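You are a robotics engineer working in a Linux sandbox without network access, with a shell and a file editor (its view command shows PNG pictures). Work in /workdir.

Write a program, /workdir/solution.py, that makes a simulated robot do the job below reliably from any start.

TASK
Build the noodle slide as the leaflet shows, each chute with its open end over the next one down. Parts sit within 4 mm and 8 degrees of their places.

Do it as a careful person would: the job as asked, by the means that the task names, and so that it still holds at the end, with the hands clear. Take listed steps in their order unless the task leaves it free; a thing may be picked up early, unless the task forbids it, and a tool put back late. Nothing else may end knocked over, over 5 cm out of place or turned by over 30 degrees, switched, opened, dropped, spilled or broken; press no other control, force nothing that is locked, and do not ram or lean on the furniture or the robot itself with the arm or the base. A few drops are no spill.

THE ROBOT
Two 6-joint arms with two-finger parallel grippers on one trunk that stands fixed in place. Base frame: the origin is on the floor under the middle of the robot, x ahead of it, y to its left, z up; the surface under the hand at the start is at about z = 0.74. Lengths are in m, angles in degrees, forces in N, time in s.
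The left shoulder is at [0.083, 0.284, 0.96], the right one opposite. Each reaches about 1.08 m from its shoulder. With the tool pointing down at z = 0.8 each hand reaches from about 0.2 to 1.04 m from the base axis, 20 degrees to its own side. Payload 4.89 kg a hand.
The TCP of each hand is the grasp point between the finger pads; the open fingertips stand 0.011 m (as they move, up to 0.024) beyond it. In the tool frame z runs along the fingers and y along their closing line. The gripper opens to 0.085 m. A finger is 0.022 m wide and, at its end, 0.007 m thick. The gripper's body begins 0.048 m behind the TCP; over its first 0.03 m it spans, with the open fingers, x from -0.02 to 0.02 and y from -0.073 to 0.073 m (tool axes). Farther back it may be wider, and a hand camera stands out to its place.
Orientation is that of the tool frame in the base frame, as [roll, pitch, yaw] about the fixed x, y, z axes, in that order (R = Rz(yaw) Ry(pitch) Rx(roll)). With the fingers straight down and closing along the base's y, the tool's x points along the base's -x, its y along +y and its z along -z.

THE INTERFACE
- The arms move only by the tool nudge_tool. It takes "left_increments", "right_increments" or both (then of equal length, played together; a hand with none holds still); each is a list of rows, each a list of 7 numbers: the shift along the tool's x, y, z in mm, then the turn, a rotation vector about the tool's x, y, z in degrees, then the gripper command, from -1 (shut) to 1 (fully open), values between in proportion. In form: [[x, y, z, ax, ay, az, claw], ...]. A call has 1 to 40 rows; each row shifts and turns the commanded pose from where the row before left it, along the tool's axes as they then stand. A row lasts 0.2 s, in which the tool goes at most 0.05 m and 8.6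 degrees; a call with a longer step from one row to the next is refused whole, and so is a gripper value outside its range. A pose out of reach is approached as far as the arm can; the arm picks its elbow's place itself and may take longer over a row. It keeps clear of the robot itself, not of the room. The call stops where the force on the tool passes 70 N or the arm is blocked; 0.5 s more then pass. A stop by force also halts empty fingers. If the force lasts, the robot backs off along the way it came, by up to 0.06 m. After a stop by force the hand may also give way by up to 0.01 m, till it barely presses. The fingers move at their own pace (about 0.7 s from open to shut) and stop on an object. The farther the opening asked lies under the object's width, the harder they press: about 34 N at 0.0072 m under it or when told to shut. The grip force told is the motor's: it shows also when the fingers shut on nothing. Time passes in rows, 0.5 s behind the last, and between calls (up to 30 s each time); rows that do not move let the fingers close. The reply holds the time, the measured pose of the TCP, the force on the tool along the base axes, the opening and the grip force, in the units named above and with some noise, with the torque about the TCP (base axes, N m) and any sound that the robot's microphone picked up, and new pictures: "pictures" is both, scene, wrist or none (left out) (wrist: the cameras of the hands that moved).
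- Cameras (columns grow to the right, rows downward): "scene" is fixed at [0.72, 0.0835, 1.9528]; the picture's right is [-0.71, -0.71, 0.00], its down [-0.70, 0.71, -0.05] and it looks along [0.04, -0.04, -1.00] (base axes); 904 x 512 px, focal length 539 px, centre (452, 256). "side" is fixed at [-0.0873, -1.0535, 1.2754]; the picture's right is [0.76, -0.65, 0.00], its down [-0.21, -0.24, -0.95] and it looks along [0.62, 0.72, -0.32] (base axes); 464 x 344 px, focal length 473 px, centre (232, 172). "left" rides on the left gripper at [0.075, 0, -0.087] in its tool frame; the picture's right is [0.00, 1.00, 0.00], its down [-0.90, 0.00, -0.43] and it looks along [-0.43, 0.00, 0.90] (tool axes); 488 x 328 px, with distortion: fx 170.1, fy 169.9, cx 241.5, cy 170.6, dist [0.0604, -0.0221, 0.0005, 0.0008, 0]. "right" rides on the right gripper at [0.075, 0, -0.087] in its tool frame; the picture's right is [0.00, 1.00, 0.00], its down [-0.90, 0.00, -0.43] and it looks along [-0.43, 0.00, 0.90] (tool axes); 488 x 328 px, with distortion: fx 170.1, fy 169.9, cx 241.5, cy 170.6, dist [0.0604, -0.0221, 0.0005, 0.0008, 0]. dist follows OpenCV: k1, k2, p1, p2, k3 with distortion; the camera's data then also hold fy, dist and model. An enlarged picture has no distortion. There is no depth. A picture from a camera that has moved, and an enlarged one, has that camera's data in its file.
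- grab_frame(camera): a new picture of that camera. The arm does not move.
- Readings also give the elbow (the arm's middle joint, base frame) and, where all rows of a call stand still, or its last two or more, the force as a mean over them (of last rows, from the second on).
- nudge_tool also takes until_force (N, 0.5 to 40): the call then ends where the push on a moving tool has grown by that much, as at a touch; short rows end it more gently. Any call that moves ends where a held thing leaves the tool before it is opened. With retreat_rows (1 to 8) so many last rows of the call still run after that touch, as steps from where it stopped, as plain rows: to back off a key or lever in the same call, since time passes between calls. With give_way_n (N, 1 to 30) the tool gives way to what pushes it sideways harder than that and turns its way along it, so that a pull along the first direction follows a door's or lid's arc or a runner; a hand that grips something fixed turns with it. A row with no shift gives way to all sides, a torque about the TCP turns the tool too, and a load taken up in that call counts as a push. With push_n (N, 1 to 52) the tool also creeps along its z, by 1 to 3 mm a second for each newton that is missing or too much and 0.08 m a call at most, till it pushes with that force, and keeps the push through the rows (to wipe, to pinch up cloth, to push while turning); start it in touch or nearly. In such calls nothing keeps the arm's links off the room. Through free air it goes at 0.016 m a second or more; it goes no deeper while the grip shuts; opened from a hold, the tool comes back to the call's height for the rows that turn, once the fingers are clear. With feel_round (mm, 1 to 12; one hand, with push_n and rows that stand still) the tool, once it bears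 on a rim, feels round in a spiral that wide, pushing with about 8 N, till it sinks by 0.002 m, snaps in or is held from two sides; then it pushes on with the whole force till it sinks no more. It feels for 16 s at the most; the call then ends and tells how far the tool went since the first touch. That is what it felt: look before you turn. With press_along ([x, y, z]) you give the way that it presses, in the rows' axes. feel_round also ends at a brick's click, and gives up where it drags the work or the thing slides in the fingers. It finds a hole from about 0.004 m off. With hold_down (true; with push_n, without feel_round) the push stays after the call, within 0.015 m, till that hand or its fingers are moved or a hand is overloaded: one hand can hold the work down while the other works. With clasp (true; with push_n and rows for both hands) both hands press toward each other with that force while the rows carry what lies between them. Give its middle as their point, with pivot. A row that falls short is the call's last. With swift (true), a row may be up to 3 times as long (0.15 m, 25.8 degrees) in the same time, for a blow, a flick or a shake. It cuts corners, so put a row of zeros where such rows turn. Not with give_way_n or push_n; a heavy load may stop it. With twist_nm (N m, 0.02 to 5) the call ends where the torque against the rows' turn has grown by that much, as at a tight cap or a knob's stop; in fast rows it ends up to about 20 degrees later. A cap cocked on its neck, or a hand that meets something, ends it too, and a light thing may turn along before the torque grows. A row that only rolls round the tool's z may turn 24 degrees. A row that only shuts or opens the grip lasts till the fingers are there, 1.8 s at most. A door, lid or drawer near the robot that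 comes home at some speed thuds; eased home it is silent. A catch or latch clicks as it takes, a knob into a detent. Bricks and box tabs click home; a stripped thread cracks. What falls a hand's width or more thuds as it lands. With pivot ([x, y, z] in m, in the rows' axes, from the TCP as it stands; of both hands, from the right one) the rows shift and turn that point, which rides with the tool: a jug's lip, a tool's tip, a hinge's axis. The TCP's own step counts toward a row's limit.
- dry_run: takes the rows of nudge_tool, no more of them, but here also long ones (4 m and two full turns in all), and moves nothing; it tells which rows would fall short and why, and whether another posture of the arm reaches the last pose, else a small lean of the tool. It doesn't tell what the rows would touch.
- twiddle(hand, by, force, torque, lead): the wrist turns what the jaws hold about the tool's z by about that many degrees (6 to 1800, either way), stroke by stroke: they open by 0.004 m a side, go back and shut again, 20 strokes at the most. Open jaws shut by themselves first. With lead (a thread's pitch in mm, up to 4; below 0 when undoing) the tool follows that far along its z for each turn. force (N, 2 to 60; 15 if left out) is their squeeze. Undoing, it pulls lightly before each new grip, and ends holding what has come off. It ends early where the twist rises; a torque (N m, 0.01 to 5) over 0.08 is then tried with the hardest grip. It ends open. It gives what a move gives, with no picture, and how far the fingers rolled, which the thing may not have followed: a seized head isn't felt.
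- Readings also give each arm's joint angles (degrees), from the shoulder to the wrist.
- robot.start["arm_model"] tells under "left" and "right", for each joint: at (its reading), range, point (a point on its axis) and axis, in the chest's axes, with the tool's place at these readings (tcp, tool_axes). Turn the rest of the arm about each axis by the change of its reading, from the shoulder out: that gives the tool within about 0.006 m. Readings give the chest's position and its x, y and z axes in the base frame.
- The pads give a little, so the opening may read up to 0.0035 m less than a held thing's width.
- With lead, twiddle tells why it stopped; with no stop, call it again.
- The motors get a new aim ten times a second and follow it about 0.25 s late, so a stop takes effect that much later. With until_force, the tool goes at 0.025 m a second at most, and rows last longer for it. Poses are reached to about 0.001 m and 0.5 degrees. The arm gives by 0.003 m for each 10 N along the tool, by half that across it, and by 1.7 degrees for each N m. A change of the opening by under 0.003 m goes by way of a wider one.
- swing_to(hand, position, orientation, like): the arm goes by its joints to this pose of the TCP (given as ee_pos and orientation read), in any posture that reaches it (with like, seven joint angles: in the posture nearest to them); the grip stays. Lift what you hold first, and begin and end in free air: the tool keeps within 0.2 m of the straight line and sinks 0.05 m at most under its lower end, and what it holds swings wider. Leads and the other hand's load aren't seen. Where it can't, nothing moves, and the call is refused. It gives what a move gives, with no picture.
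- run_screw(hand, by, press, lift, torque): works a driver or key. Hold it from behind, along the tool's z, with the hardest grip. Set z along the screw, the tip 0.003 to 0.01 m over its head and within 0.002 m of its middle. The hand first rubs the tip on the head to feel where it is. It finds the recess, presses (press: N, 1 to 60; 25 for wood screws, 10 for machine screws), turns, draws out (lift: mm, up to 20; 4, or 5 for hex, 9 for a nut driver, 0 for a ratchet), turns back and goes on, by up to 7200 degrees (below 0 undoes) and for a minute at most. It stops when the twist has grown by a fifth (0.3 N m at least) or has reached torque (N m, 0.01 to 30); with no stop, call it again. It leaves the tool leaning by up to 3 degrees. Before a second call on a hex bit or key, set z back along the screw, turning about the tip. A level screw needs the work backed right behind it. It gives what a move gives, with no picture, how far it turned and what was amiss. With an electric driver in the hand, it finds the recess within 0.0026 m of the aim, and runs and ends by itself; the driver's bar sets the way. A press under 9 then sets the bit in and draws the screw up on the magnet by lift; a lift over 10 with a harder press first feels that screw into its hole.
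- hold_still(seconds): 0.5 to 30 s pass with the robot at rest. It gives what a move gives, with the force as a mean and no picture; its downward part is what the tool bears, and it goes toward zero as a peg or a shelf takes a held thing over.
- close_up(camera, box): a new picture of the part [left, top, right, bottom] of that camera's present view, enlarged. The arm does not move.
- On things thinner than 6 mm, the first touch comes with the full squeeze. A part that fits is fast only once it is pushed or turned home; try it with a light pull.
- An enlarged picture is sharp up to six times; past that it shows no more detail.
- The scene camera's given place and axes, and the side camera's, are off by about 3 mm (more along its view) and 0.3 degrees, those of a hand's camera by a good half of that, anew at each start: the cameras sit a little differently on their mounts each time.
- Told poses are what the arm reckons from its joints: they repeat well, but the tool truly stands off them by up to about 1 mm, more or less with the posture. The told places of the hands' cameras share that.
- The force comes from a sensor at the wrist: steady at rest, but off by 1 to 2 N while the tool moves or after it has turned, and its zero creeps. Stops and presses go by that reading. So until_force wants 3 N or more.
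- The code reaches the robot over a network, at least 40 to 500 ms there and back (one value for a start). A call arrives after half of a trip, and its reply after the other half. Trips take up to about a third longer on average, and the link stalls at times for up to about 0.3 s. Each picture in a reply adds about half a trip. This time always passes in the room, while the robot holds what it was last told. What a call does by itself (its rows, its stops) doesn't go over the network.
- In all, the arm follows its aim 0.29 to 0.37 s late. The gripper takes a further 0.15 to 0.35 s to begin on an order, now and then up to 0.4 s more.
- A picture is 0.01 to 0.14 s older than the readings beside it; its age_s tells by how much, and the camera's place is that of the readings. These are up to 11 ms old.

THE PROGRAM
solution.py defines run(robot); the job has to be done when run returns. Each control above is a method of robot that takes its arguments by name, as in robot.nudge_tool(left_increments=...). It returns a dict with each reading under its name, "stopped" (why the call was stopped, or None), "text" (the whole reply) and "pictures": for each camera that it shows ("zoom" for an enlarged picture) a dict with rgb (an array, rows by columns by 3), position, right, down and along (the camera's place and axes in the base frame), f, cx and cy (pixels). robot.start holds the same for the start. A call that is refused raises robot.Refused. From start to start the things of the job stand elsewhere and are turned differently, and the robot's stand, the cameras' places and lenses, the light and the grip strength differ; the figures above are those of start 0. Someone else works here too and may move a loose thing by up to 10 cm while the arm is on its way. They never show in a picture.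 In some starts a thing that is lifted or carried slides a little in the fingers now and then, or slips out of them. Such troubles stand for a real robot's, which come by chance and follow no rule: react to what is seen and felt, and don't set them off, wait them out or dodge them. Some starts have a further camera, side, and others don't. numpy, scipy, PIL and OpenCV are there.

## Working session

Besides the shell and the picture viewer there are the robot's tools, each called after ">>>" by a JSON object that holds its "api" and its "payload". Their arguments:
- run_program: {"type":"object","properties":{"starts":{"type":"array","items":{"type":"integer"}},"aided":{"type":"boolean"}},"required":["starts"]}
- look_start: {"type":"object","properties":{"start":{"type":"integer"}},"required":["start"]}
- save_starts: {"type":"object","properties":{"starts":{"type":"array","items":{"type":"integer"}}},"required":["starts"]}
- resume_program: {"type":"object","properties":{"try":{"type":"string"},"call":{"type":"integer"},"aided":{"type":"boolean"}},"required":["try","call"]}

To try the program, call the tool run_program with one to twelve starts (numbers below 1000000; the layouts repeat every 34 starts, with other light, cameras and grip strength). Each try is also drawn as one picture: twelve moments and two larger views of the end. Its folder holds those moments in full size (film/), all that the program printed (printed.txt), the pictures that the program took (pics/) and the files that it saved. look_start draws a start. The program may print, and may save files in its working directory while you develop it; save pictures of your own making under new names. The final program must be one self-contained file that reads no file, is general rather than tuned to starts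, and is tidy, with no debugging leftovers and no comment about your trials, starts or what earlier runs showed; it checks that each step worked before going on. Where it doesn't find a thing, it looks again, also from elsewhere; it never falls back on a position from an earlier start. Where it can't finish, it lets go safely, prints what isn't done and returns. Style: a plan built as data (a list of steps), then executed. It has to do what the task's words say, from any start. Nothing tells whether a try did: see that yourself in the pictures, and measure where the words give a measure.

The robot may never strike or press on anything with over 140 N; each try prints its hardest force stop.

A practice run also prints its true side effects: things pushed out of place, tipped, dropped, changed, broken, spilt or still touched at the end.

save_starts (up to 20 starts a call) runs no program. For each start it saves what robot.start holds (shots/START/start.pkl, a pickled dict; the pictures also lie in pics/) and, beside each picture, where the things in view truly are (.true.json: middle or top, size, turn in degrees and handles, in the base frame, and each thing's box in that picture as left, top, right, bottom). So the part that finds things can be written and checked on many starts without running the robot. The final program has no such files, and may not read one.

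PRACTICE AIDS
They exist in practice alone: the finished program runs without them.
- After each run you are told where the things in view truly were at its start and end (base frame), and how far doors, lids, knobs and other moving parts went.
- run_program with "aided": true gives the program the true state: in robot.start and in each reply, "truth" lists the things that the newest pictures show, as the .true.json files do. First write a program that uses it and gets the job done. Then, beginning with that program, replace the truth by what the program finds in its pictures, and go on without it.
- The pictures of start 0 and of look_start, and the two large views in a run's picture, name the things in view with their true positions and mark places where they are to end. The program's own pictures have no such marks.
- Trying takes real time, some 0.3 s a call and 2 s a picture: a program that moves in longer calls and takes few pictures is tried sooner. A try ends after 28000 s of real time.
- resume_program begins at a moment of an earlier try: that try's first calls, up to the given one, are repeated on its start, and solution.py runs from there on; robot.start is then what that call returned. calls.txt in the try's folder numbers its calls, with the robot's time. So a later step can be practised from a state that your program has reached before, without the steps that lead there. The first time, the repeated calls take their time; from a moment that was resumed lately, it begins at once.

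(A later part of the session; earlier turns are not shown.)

View /workdir/dev/m.png

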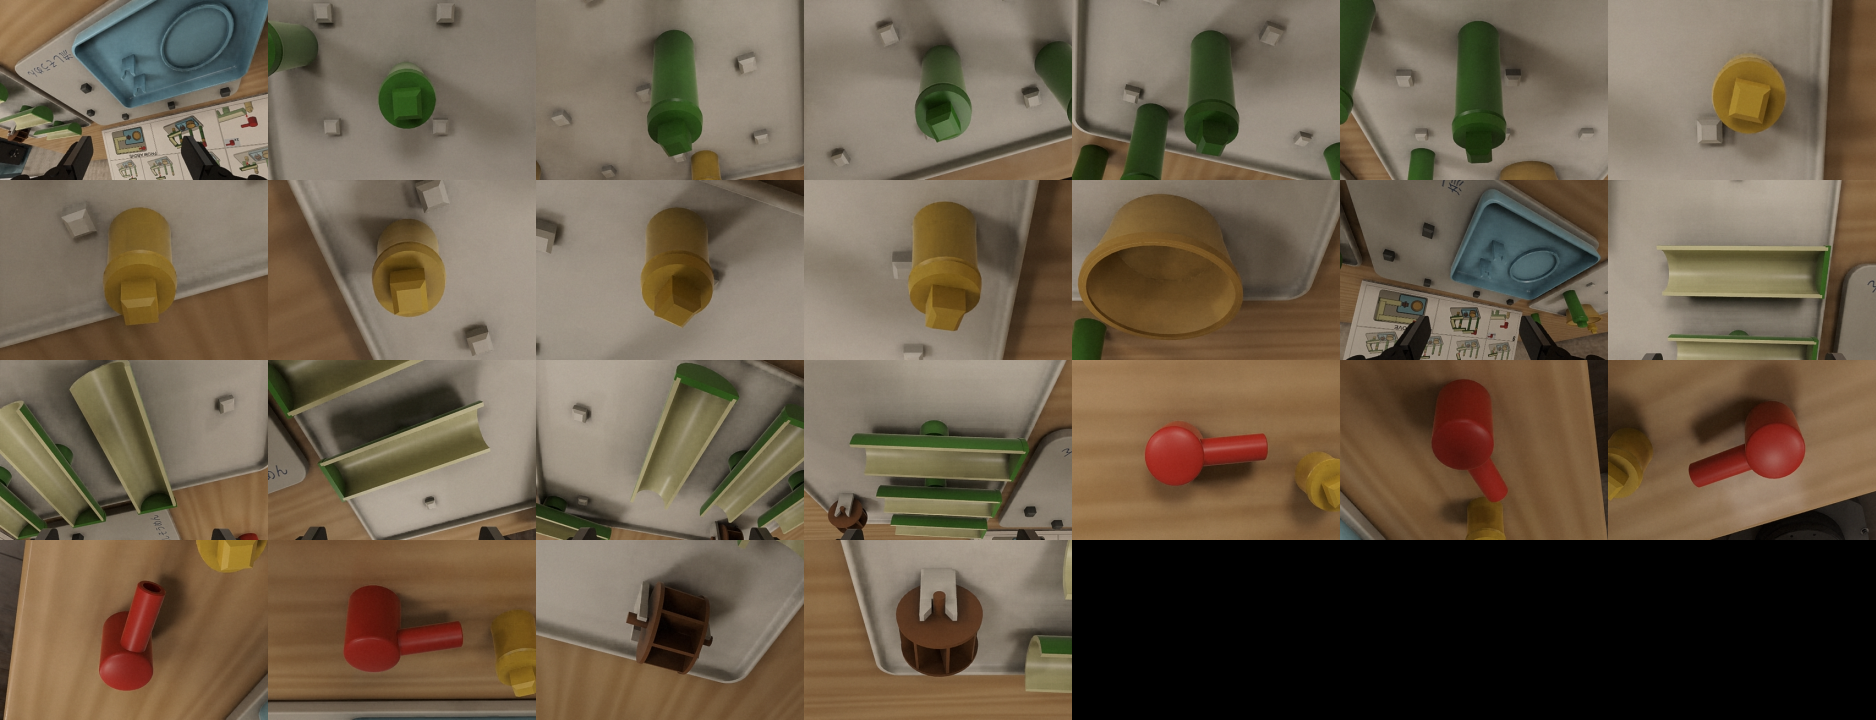

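```bash
cd /workdir && ls && ls src dev runs && cat src/10_geom.py src/20_shapes.py
```

```text
dev
pics
runs
shots
solution.py
src
start0
dev:
data.py
kin0.py
m.png
meas.py
mont.py
mounts.pkl
rect.py
shapefit.py
sol.py
stats1.py
t.py
truth.py
util.py

runs:
002_start0
003_start1
004_start0
005_start0
006_start0
007_start0
008_start0
008_start13
008_start5

src:
10_geom.py
20_shapes.py
30_fit.py
40_arm.py
import itertools
import math

import cv2
import numpy as np
from scipy.spatial import cKDTree
from scipy.spatial.transform import Rotation

MM = 0.001
X_AXIS, Y_AXIS, Z_AXIS = np.eye(3)


# ---------------------------------------------------------------- poses

def shift(x=0.0, y=0.0, z=0.0):
    pose = np.eye(4)
    pose[:3, 3] = x, y, z
    return pose


def turn(axis, degrees):
    pose = np.eye(4)
    pose[:3, :3] = cv2.Rodrigues(np.asarray(axis, float) * math.radians(degrees))[0]
    return pose


def inverse(pose):
    out = np.eye(4)
    out[:3, :3] = pose[:3, :3].T
    out[:3, 3] = -pose[:3, :3].T @ pose[:3, 3]
    return out


def carry(pose, points):
    return points @ pose[:3, :3].T + pose[:3, 3]


def from_twist(twist):
    pose = shift(*twist[:3])
    pose[:3, :3] = cv2.Rodrigues(np.array(twist[3:], float))[0]
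    return pose


def to_twist(pose):
    return np.r_[pose[:3, 3], Rotation.from_matrix(pose[:3, :3]).as_rotvec()]


def gap(a, b):
    """Distance and angle (degrees) between two poses."""
    twist = to_twist(inverse(a) @ b)
    return np.linalg.norm(twist[:3]), math.degrees(np.linalg.norm(twist[3:]))


def between(a, b, share):
    """The pose that share of the straight way from a to b."""
    return a @ from_twist(to_twist(inverse(a) @ b) * share)


def unit(vectors):
    return vectors / (np.linalg.norm(vectors, axis=-1, keepdims=True) + 1e-12)


def tilt_of(pose):
    return math.degrees(math.acos(np.clip(pose[2, 2], -1, 1)))


def pointing(heading, lean=0.0):
    """Tool pointing down, then leaned toward the heading; the camera trails behind it."""
    return turn(Z_AXIS, heading) @ turn(Y_AXIS, 180 - lean)


def spread(mm, degrees):
    """Standard deviations of a twist; each argument is one value or three."""
    return np.r_[np.broadcast_to(mm, 3) * MM, np.radians(np.broadcast_to(degrees, 3))]


# ---------------------------------------------------------------- shapes (drawn in mm)

OTHER, GREEN, PALE, YELLOW, RED, BROWN, BLUE, DARK, WHITE, WOOD = range(10)


def circle(radius, z, x=0.0, y=0.0, count=36):
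    a = np.arange(count) * 2 * math.pi / count
    return np.c_[x + radius * np.cos(a), y + radius * np.sin(a), np.full(count, z)]


def oblong(x0, x1, y0, y1, z, corner=0.0):
    centres = [(x1 - corner, y1 - corner), (x0 + corner, y1 - corner),
               (x0 + corner, y0 + corner), (x1 - corner, y0 + corner)]
    steps = np.linspace(0, 1, 5) if corner else [0]
    return np.array([(x + corner * math.cos((k + s) * math.pi / 2),
                      y + corner * math.sin((k + s) * math.pi / 2), z)
                     for k, (x, y) in enumerate(centres) for s in steps])


def solid(rings, colour, pose=np.eye(4)):
    """Triangles of the closed body through the rings, and their colour."""
    rings = carry(pose, np.array(rings, float)) * MM
    ends = [np.broadcast_to(ring.mean(0), (1,) + ring.shape) for ring in (rings[0], rings[-1])]
    rings = np.concatenate([ends[0], rings, ends[1]])
    onward = np.roll(rings, -1, 1)
    faces = np.concatenate([np.stack(corners, 2).reshape(-1, 3, 3) for corners in (
        (rings[:-1], onward[:-1], onward[1:]), (rings[:-1], onward[1:], rings[1:]))])
    areas = np.linalg.norm(np.cross(faces[:, 1] - faces[:, 0], faces[:, 2] - faces[:, 0]), axis=1)
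    faces = faces[areas > 1e-12]
    return (faces if np.linalg.det(faces).sum() > 0 else faces[:, ::-1]), colour


def turned(profile, colour, pose=np.eye(4), count=36):
    return solid([circle(r, z, count=count) for r, z in profile], colour, pose)


def block(x0, x1, y0, y1, z0, z1, colour=OTHER, pose=np.eye(4)):
    return solid([oblong(x0, x1, y0, y1, z) for z in (z0, z1)], colour, pose)


class Shape:
    """Closed bodies with their faces, edges and a cloud of surface points."""

    def __init__(self, *bodies):
        self.bodies = bodies
        self.faces = np.concatenate([faces for faces, _ in bodies])
        self.colours = np.concatenate([np.broadcast_to(c, len(f)) for f, c in bodies])
        cross = np.cross(self.faces[:, 1] - self.faces[:, 0], self.faces[:, 2] - self.faces[:, 0])
        self.normals = unit(cross)
        self.hulls = [np.unique(faces.reshape(-1, 3).round(6), axis=0) for faces, _ in bodies]
        self.corners = np.concatenate(self.hulls)
        self.middle = (self.corners.min(0) + self.corners.max(0)) / 2
        self.radius = np.linalg.norm(self.corners - self.middle, axis=1).max()
        self._find_edges()
        self._scatter(np.linalg.norm(cross, axis=1) / 2)

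    def _find_edges(self):
        body = np.concatenate([np.full(len(f), k) for k, (f, _) in enumerate(self.bodies)])
        keys = np.round(self.faces * 1e6).astype(int).tolist()
        seen, ends, sides = {}, [], []
        for face, k in itertools.product(range(len(keys)), range(3)):
            a, b = tuple(keys[face][k]), tuple(keys[face][(k + 1) % 3])
            other = seen.pop((body[face], b, a), None)
            if other is None:
                seen[body[face], a, b] = face
            elif self.normals[face] @ self.normals[other] < 0.9995:
                line = np.linspace(a, b, 2 + int(math.dist(a, b) / 12000)) * 1e-6
                ends += zip(line[:-1], line[1:])
                sides += [(face, other)] * (len(line) - 1)
        self.edges, self.sides = np.array(ends), np.array(sides)
        self.creased = np.prod(self.normals[self.sides], 1).sum(1) < 0.9

    def _scatter(self, areas, spacing=4 * MM):
        random = np.random.default_rng(0)
        chosen = random.choice(len(areas), int(3 * areas.sum() / spacing ** 2), p=areas / areas.sum())
        inner = np.einsum('nk,nkj->nj', random.dirichlet([1, 1, 1], len(chosen)), self.faces[chosen])
        points = np.concatenate([self.edges[self.creased, 0], inner])
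        self.cloud = points[np.unique(np.floor(points / spacing), axis=0, return_index=True)[1]]


def peg(x, y, z, colour, half=5.9, top=4.3, straight=8.5, height=12.0):
    return solid([oblong(x - h, x + h, y - h, y + h, z + level)
                  for h, level in ((half, 0), (half, straight), (top, height))], colour)


def post_shape(height, colour, body=12.0, collar=13.0, band=5.0, slope=1.5, **peg_size):
    profile = [(body, 0), (body, height - band - slope), (collar, height - band), (collar, height)]
    return Shape(turned(profile, colour), peg(0, 0, height, colour, **peg_size))


def chute_shape(back=-66.0, front=66.0, outer=20.0, inner=17.0, axis=37.0, slope=3.0, wall=3.0,
                cap=20.5, stub=12.0):
    tipped = shift(0, 0, axis) @ turn(Y_AXIS, slope)
    arc = np.radians(np.linspace(0, 180, 15))
    section = [(back, inner), (back, outer), (front, outer), (front, inner)]
    faces, _ = solid([[(x, r * math.cos(a), -r * math.sin(a)) for x, r in section] for a in arc],
                     GREEN, tipped)
    across = carry(inverse(tipped), faces / MM)[..., 1:]
    outside = np.linalg.norm(across, axis=2).min(1) > outer - 0.5
    end = solid([[(x, cap * math.cos(a), -cap * math.sin(a)) for a in arc]
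                 for x in (back - wall, back)], GREEN, tipped)
    return Shape((faces, np.where(outside, GREEN, PALE)), end,
                 turned([(stub, 0), (stub, axis - inner - 1)], GREEN))


def spout_shape(radius=15.0, height=36.0, dome=2.0, level=30.0, droop=7.0, length=47.0, bore=6.8):
    nozzle = shift(0, 0, level) @ turn(Y_AXIS, 90 + droop)
    return Shape(turned([(radius, 0), (radius, height - 1), (radius - 1, height + 0.3),
                         (radius / 2, height + dome - 0.4), (1, height + dome)], RED),
                 turned([(bore, radius - 2), (bore, length)], RED, nozzle, 24))


def cup_shape(foot=30.0, neck=37.0, rim=39.0, mouth=35.0, height=40.0, lip=3.0, floor=3.0):
    return Shape(turned([(foot, 0), (neck, height - lip), (rim, height - lip), (rim, height),
                         (mouth, height), (foot - 2, floor)], YELLOW, count=48))


def wheel_shape(radius=22.0, half=13.0, disc=2.0, axle=3.0, reach=24.0, core=19.0):
    profile = [(axle, -reach), (axle, -half), (radius, -half), (radius, disc - half), (core, disc - half)]
    return Shape(turned(profile + [(r, -z) for r, z in profile[::-1]], BROWN, turn(X_AXIS, -90)))


def base_shape(pegs, ring_at, wheel_at, plate=14.0, basin=(-145, 33, -98, 32), rim=34.0, wall=3.0,
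               floor=16.0, ring=(36.5, 33.5, 22.0), fork=(10.0, 15.0, 19.0, 38.0, 50.0), corner=10.0):
    x0, x1, y0, y1 = basin
    inside = (x0 + wall, x1 - wall, y0 + wall, y1 - wall)
    bodies = [solid([oblong(-155, 155, -107, 107, z, 16) for z in (0, plate)], WHITE),
              solid([oblong(*basin, plate, corner), oblong(*basin, rim, corner),
                     oblong(*inside, rim, corner - wall), oblong(*inside, floor, corner - wall)], BLUE),
              turned([(ring[0], floor), (ring[0], ring[2]), (ring[1], ring[2]), (ring[1], floor + 0.01)],
                     BLUE, shift(*ring_at), 48)]
    bodies += [peg(x, y, plate, DARK) for x, y in pegs]
    half, near, far, seat, top = fork
    for side in (-1, 1):
        ys = sorted((side * near, side * far))
        bodies.append(block(-half, half, *ys, floor, seat, BLUE, shift(*wheel_at)))
        for way in (-1, 1):
            bodies.append(solid([oblong(*sorted((way * x, way * half)), *ys, z)
                                 for x, z in ((3.6, seat), (3.6, top - 6), (7.5, top))],
                                BLUE, shift(*wheel_at)))
    return Shape(*bodies)
```

```bash
cd /workdir && cat src/30_fit.py src/40_arm.py
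```

```text
# ---------------------------------------------------------------- pictures and pose fitting

class View:
    """A picture with its camera; mount corrects the told place of the camera."""

    def __init__(self, picture, mount=np.eye(4), gains=(1.0, 1.0, 1.0)):
        self.told = np.eye(4)
        self.told[:3] = np.array([picture[k] for k in ('right', 'down', 'along', 'position')]).T
        self.told[:3, :3] = Rotation.from_matrix(self.told[:3, :3]).as_matrix()
        self.mount = mount
        self.f, self.centre = picture['f'], np.array([picture['cx'], picture['cy']]) - 0.5
        self.rgb = np.ascontiguousarray(picture['rgb'])
        if 'dist' in picture:
            lens = np.array([[self.f, 0, self.centre[0]], [0, picture['fy'], self.centre[1]], [0, 0, 1]])
            ideal = lens.copy()
            ideal[1, 1] = self.f
            self.rgb = cv2.undistort(self.rgb, lens, np.array(picture['dist'], float), None, ideal)
        self.size = np.array(self.rgb.shape[1::-1])
        self.blind = np.zeros(self.rgb.shape[:2], np.uint8)
        self.develop(gains)

    def develop(self, gains):
        smooth = cv2.GaussianBlur(self.rgb.astype(np.float32), (0, 0), 0.8) * np.float32(gains)
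        self.image = smooth * np.float32(180 / np.percentile(smooth[::4, ::4].max(2), 85))
        self.labels = label_colours(self.image)

    @property
    def camera(self):
        return self.told @ self.mount

    def project(self, points):
        """Pixels of points given in the camera's frame."""
        return self.f * points[..., :2] / np.maximum(points[..., 2:], 1e-4) + self.centre

    def pixels(self, points):
        return self.project(carry(inverse(self.camera), points))

    def lookup(self, image, pixels, outside):
        index = np.rint(np.clip(pixels, -1, self.size)).astype(int)
        inside = ((index >= 0) & (index < self.size)).all(-1)
        index = index * inside[..., None]
        return np.where(inside, image[index[..., 1], index[..., 0]], outside)

    def paint(self, mask, hulls, pose=np.eye(4), value=1):
        """Fill the outlines of convex bodies into a mask."""
        for hull in hulls:
            local = carry(inverse(self.camera) @ pose, hull)
            local = local[local[:, 2] > 5 * MM]
            if len(local) > 2:
                outline = cv2.convexHull(np.clip(self.project(local), -5000, 5000).astype(np.float32))
                cv2.fillConvexPoly(mask, np.rint(outline * 4).astype(np.int32), value, shift=2)
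        return mask


def label_colours(image):
    hue, saturation, value = cv2.split(cv2.cvtColor(image, cv2.COLOR_RGB2HSV))
    labels = np.full(hue.shape, OTHER, np.uint8)
    labels[(saturation < 0.2)] = WHITE
    return labels


def hidden(points, faces):
    """Which points lie behind any of the triangles, all given in the camera's frame."""
    if not len(faces) or not len(points):
        return np.zeros(len(points), bool)
    flat, corners = points[:, :2] / points[:, 2:], faces[..., :2] / np.maximum(faces[..., 2:], 1e-4)
    faces = faces[(np.linalg.det(faces) < -1e-12) & (corners.max(1) >= flat.min(0)).all(1)
                  & (corners.min(1) <= flat.max(0)).all(1)]
    nearer = points * (1 - 0.5 * MM / np.linalg.norm(points, axis=1, keepdims=True))
    weights = (nearer @ np.linalg.inv(faces).transpose(1, 2, 0).reshape(3, -1)).reshape(len(points), 3, -1)
    return ((weights.min(1) > 0) & (weights.sum(1) > 1)).any(1)


class Outline:
    """Points along the edges of a shape that a view shows, in the shape's frame."""

    def __init__(self, shape, pose, view, screens=(), most=450):
        local = inverse(view.camera) @ pose
        eye = inverse(local)[:3, 3]
        facing = np.einsum('nkj,nj->nk', shape.normals[shape.sides], eye - shape.edges[:, 0]) > 0
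        ends = carry(local, shape.edges)
        pixels = view.project(ends)
        shown = (facing[:, 0] != facing[:, 1]) | (shape.creased & facing[:, 0])
        shown &= (ends[..., 2] > 0.02).all(1) & ((pixels > -20) & (pixels < view.size + 20)).all(2).any(1)
        lengths = np.linalg.norm(pixels[:, 1] - pixels[:, 0], axis=1) * shown
        total = np.cumsum(lengths)
        self.spacing = max(3.0, total[-1] / most)
        marks = np.arange(self.spacing / 2, total[-1], self.spacing)
        edge = np.searchsorted(total, marks)
        share = 1 - (total[edge] - marks) / lengths[edge]
        points = shape.edges[edge, 0] + share[:, None] * (shape.edges[edge, 1] - shape.edges[edge, 0])
        seen = carry(local, points)
        faces = [carry(local, shape.faces)] + [carry(inverse(view.camera), f) for f in screens]
        keep = (view.lookup(view.blind, view.project(seen), 1) == 0) & ~hidden(seen, np.concatenate(faces))
        edge, self.points, self.share = edge[keep], points[keep], share[keep]
        along = unit(pixels[edge, 1] - pixels[edge, 0])
        first = facing[edge, 0]
        self.normals = np.c_[-along[:, 1], along[:, 0]] * np.where(first, 1, -1)[:, None]
        self.colours = shape.colours[shape.sides[edge, np.where(first, 0, 1)]]
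        self.border = facing[edge, 0] != facing[edge, 1]
        self.edge = edge


def find_edges(view, pixels, outline, reach):
    """Offset along each outward normal to the likeliest edge in the picture, and its strength."""
    steps = np.arange(-reach - 3, reach + 4, dtype=float)
    normals = outline.normals[:, None]
    line = pixels[:, None] + steps[:, None] * normals
    sideways = normals[..., ::-1] * (1, -1)
    profile = sum(cv2.remap(view.image, (line + s * sideways).astype(np.float32), None, cv2.INTER_LINEAR,
                            borderMode=cv2.BORDER_REPLICATE) for s in (-1.5, 0, 1.5)) / 3
    change = profile[:, 2:] - profile[:, :-2]
    grey = change.mean(2)
    strength = np.sqrt(grey ** 2 + 2 * ((change - grey[..., None]) ** 2).sum(2))
    strength *= 100 / (40 + profile[:, 1:-1].max(2))
    left, middle, right = strength[:, 1:-3], strength[:, 2:-2], strength[:, 3:-1]
    own = KINDRED[outline.colours[:, None], view.lookup(view.labels, line, OTHER)]
    inside, beyond = own[:, 1:-5], own[:, 5:-1]
    free = view.lookup(view.blind, line, 1) == 0
    worth = np.sqrt(middle) * (0.25 + inside) * (1 + (outline.border[:, None] & inside & ~beyond))
    worth *= (middle >= left) & (middle > right) & free[:, 1:-5] & free[:, 5:-1]
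    worth *= np.exp(-0.7 * (steps[3:-3] / reach) ** 2)
    rows, best = np.arange(len(pixels)), worth.argmax(1)
    a, b, c = left[rows, best], middle[rows, best], right[rows, best]
    offsets = steps[3:-3][best] + np.clip(0.5 * (a - c) / np.minimum(a - 2 * b + c, -1e-6), -0.5, 0.5)
    return offsets, b * (worth[rows, best] > 0)


def fit(shape, pose, views, loose, frame=None, screens=(), reaches=(14, 8, 5, 3, 2), mount_loose=None,
        prior=None):
    """Move a shape until its edges lie on those in the views.

    loose says how far it may stray from prior, along the axes of frame. With mount_loose
    the mount of the views' camera is fitted too."""
    prior = pose if prior is None else prior
    frame = shift(*prior[:3, 3]) if frame is None else frame
    twist = np.r_[to_twist(inverse(frame) @ pose @ inverse(prior) @ frame), to_twist(views[0].mount)]
    count = 6 if mount_loose is None else 12
    stiffness = np.diag(np.r_[loose, loose if mount_loose is None else mount_loose][:count] ** -2.0)
    for reach in reaches:
        found = []
        for view in views:
            outline = Outline(shape, pose, view, screens)
            if len(outline.points):
                pixels = view.pixels(carry(pose, outline.points))
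                offsets, strength = find_edges(view, pixels, outline, reach)
                found.append((view, outline, pixels + offsets[:, None] * outline.normals,
                              np.clip((strength - 2) / 10, 0, 1)))
        for width in (reach, reach / 2, reach / 3, reach / 3):
            normal, right = stiffness.copy(), -stiffness @ twist[:count]
            for view, outline, targets, trust in found:
                points = carry(pose, outline.points)
                seen = carry(inverse(view.camera), points)
                errors = ((targets - view.project(seen)) * outline.normals).sum(1)
                slope = np.c_[outline.normals, -(outline.normals * seen[:, :2]).sum(1) / seen[:, 2]]
                slope *= view.f / seen[:, 2:]
                pull = slope @ view.camera[:3, :3].T @ frame[:3, :3]
                lever = carry(inverse(frame), points) - twist[:3]
                rows = np.c_[pull, np.cross(lever, pull), -slope, -np.cross(seen, slope)][:, :count]
                weights = trust / (1 + (errors / max(width, 0.7)) ** 2) ** 2 / max(1, reach / 3)
                normal += rows.T @ (rows * weights[:, None])
                right += rows.T @ (errors * weights)
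            twist[:count] += np.linalg.solve(normal, right)
            pose = frame @ from_twist(twist[:6]) @ inverse(frame) @ prior
            if mount_loose is not None:
                for view in views:
                    view.mount = from_twist(twist[6:])
    return pose


KINDRED = np.ones((10, 10), bool)

# ---------------------------------------------------------------- the robot's own geometry

def finger_tip(opening):
    """How far the fingertips stand beyond the TCP."""
    return (math.sqrt(57 ** 2 - (opening / MM / 2 - 5.7) ** 2) - 32.5) * MM


class Gripper:
    """Fingers, palm and camera in the tool frame, as six-sided bodies."""
    made = {}

    @classmethod
    def at(cls, opening):
        key = round(opening / MM)
        if key not in cls.made:
            cls.made[key] = cls(key)
        return cls.made[key]

    def __init__(self, opening):
        y, z = opening / 2, finger_tip(opening * MM) / MM
        elbow = -68 - 0.3 * max(opening - 26, 0)
        finger = [(11, [(y, z), (y + 7, z), (y + 7, z - 37), (y, z - 37)]),
                  (8, [(y + 7, z - 6), (y + 13, z - 6), (y + 14, z - 37), (y + 7, z - 37)]),
                  (18, [(y + 1, z - 36), (y + 15, z - 36), (20, -80), (6, -74)]),
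                  (14, [(y + 13, z - 32), (y + 33, z - 42), (73, elbow), (38, -88)])]
        bodies = [solid([[(x, side * b, c) for b, c in section] for x in (-half, half)], DARK)
                  for half, section in finger for side in (-1, 1)]
        bodies += [solid([oblong(-15, 15, -24, 24, -47), oblong(-28, 28, -43, 43, -82)], DARK),
                   block(-30, 30, -43, 43, -100, -82), block(-58, -30, -18, 18, -122, -81),
                   solid([oblong(66, 98, -15, 15, -83), oblong(30, 98, -15, 15, -122)], DARK)]
        self.faces = np.concatenate([faces for faces, _ in bodies[:-1]])
        self.hulls = [np.unique(faces.reshape(-1, 3), axis=0) for faces, _ in bodies]
        self.corners = np.concatenate(self.hulls)
        planes = []
        for (faces, _), hull in zip(bodies, self.hulls):
            normals = unit(np.cross(faces[:, 1] - faces[:, 0], faces[:, 2] - faces[:, 0]))
            normals = np.resize(np.unique(normals.round(4), axis=0), (6, 3))
            planes.append(np.c_[normals, -(hull @ normals.T).max(0)])
        self.planes = np.array(planes).transpose(2, 1, 0).reshape(4, -1).astype(np.float32)

    def distances(self, points):
        """Least distance of any of the points from each body."""
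        heights = points.astype(np.float32) @ self.planes[:3] + self.planes[3]
        return heights.reshape(len(points), 6, -1).max(1).min(0, initial=1.0)


class Linkage:
    """Closed-form kinematics of one arm with its elbow up and its wrist outward."""

    def __init__(self, start, side):
        model = start['arm_model'][side]
        points, across = np.array(model['point']), np.array(model['axis'][1])
        flat = points - np.outer((points - points[0]) @ across, across)
        self.sign = 1 if side == 'left' else -1
        self.root = np.array(start['chest position']) + points[0]
        self.upper, self.fore, self.link = np.linalg.norm(flat[[3, 4, 5]] - flat[[1, 3, 4]], axis=1)
        self.offset = (points[5] - points[0]) @ across
        self.length = (np.array(model['tcp']) - points[5]) @ model['tool_axes'][2]
        self.limits = np.array(model['range'])[[0, 1, 3, 4, 5, 6]] + (4, -4)
        self.limits[2, 0], self.limits[4] = 12, (25, 155)

    def solve(self, poses):
        """Joint angles (degrees) for tool poses, and whether each is within reach."""
        x_tool, z_tool = poses[..., :3, 0], poses[..., :3, 2]
        wrist = poses[..., :3, 3] - self.length * z_tool - self.root
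        radial = np.sqrt(np.maximum(wrist[..., 0] ** 2 + wrist[..., 1] ** 2 - self.offset ** 2, 1e-6))
        pan = np.arctan2(wrist[..., 1], wrist[..., 0]) - np.arctan2(self.offset, radial)
        out = np.stack([np.cos(pan), np.sin(pan), 0 * pan], -1)
        across = np.cross(Z_AXIS, out)
        link = unit(np.cross(z_tool, across))
        rise = np.arctan2(link[..., 2], (link * out).sum(-1))
        x, z = radial - self.link * np.cos(rise), wrist[..., 2] - self.link * np.sin(rise)
        elbow = np.arccos(np.clip((x * x + z * z - self.upper ** 2 - self.fore ** 2)
                                  / (2 * self.upper * self.fore), -1, 1))
        lift = np.arctan2(x, z) - np.arctan2(self.fore * np.sin(elbow), self.upper + self.fore * np.cos(elbow))
        sway = np.arcsin(np.clip((z_tool * across).sum(-1), -1, 1))
        roll = np.arctan2((np.cross(link, x_tool) * z_tool).sum(-1), -(link * x_tool).sum(-1))
        joints = np.degrees(np.stack([-self.sign * pan, lift, elbow, lift + elbow + rise,
                                      math.pi / 2 + self.sign * sway, self.sign * roll], -1))
        return joints, ((joints >= self.limits[:, 0]) & (joints <= self.limits[:, 1])).all(-1)

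    def place(self, joints):
        """Tool pose and the chain of points from shoulder to gripper for joint angles."""
        pan, lift, elbow, pitch, sway, roll = np.radians(joints)
        out = np.array([math.cos(pan), -self.sign * math.sin(pan), 0])
        across = np.array([-out[1], out[0], 0])
        upper, fore, link = (out * math.sin(a) + Z_AXIS * math.cos(a)
                             for a in (lift, lift + elbow, lift + elbow - pitch + math.pi / 2))
        down = Z_AXIS * -(link @ out) + out * link[2]
        z_tool = down * math.sin(sway) - self.sign * across * math.cos(sway)
        side = across * math.sin(sway) + self.sign * down * math.cos(sway)
        x_tool = -link * math.cos(roll) - self.sign * side * math.sin(roll)
        y_tool = side * math.cos(roll) - self.sign * link * math.sin(roll)
        chain = np.cumsum([self.root + self.offset * across, self.upper * upper, -self.offset * across,
                           self.fore * fore, self.offset * across, self.link * link,
                           (self.length - 0.11) * z_tool], axis=0)
        pose = np.eye(4)
        pose[:3] = np.array([x_tool, y_tool, z_tool, chain[5] + self.length * z_tool]).T
        return pose, chain
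```

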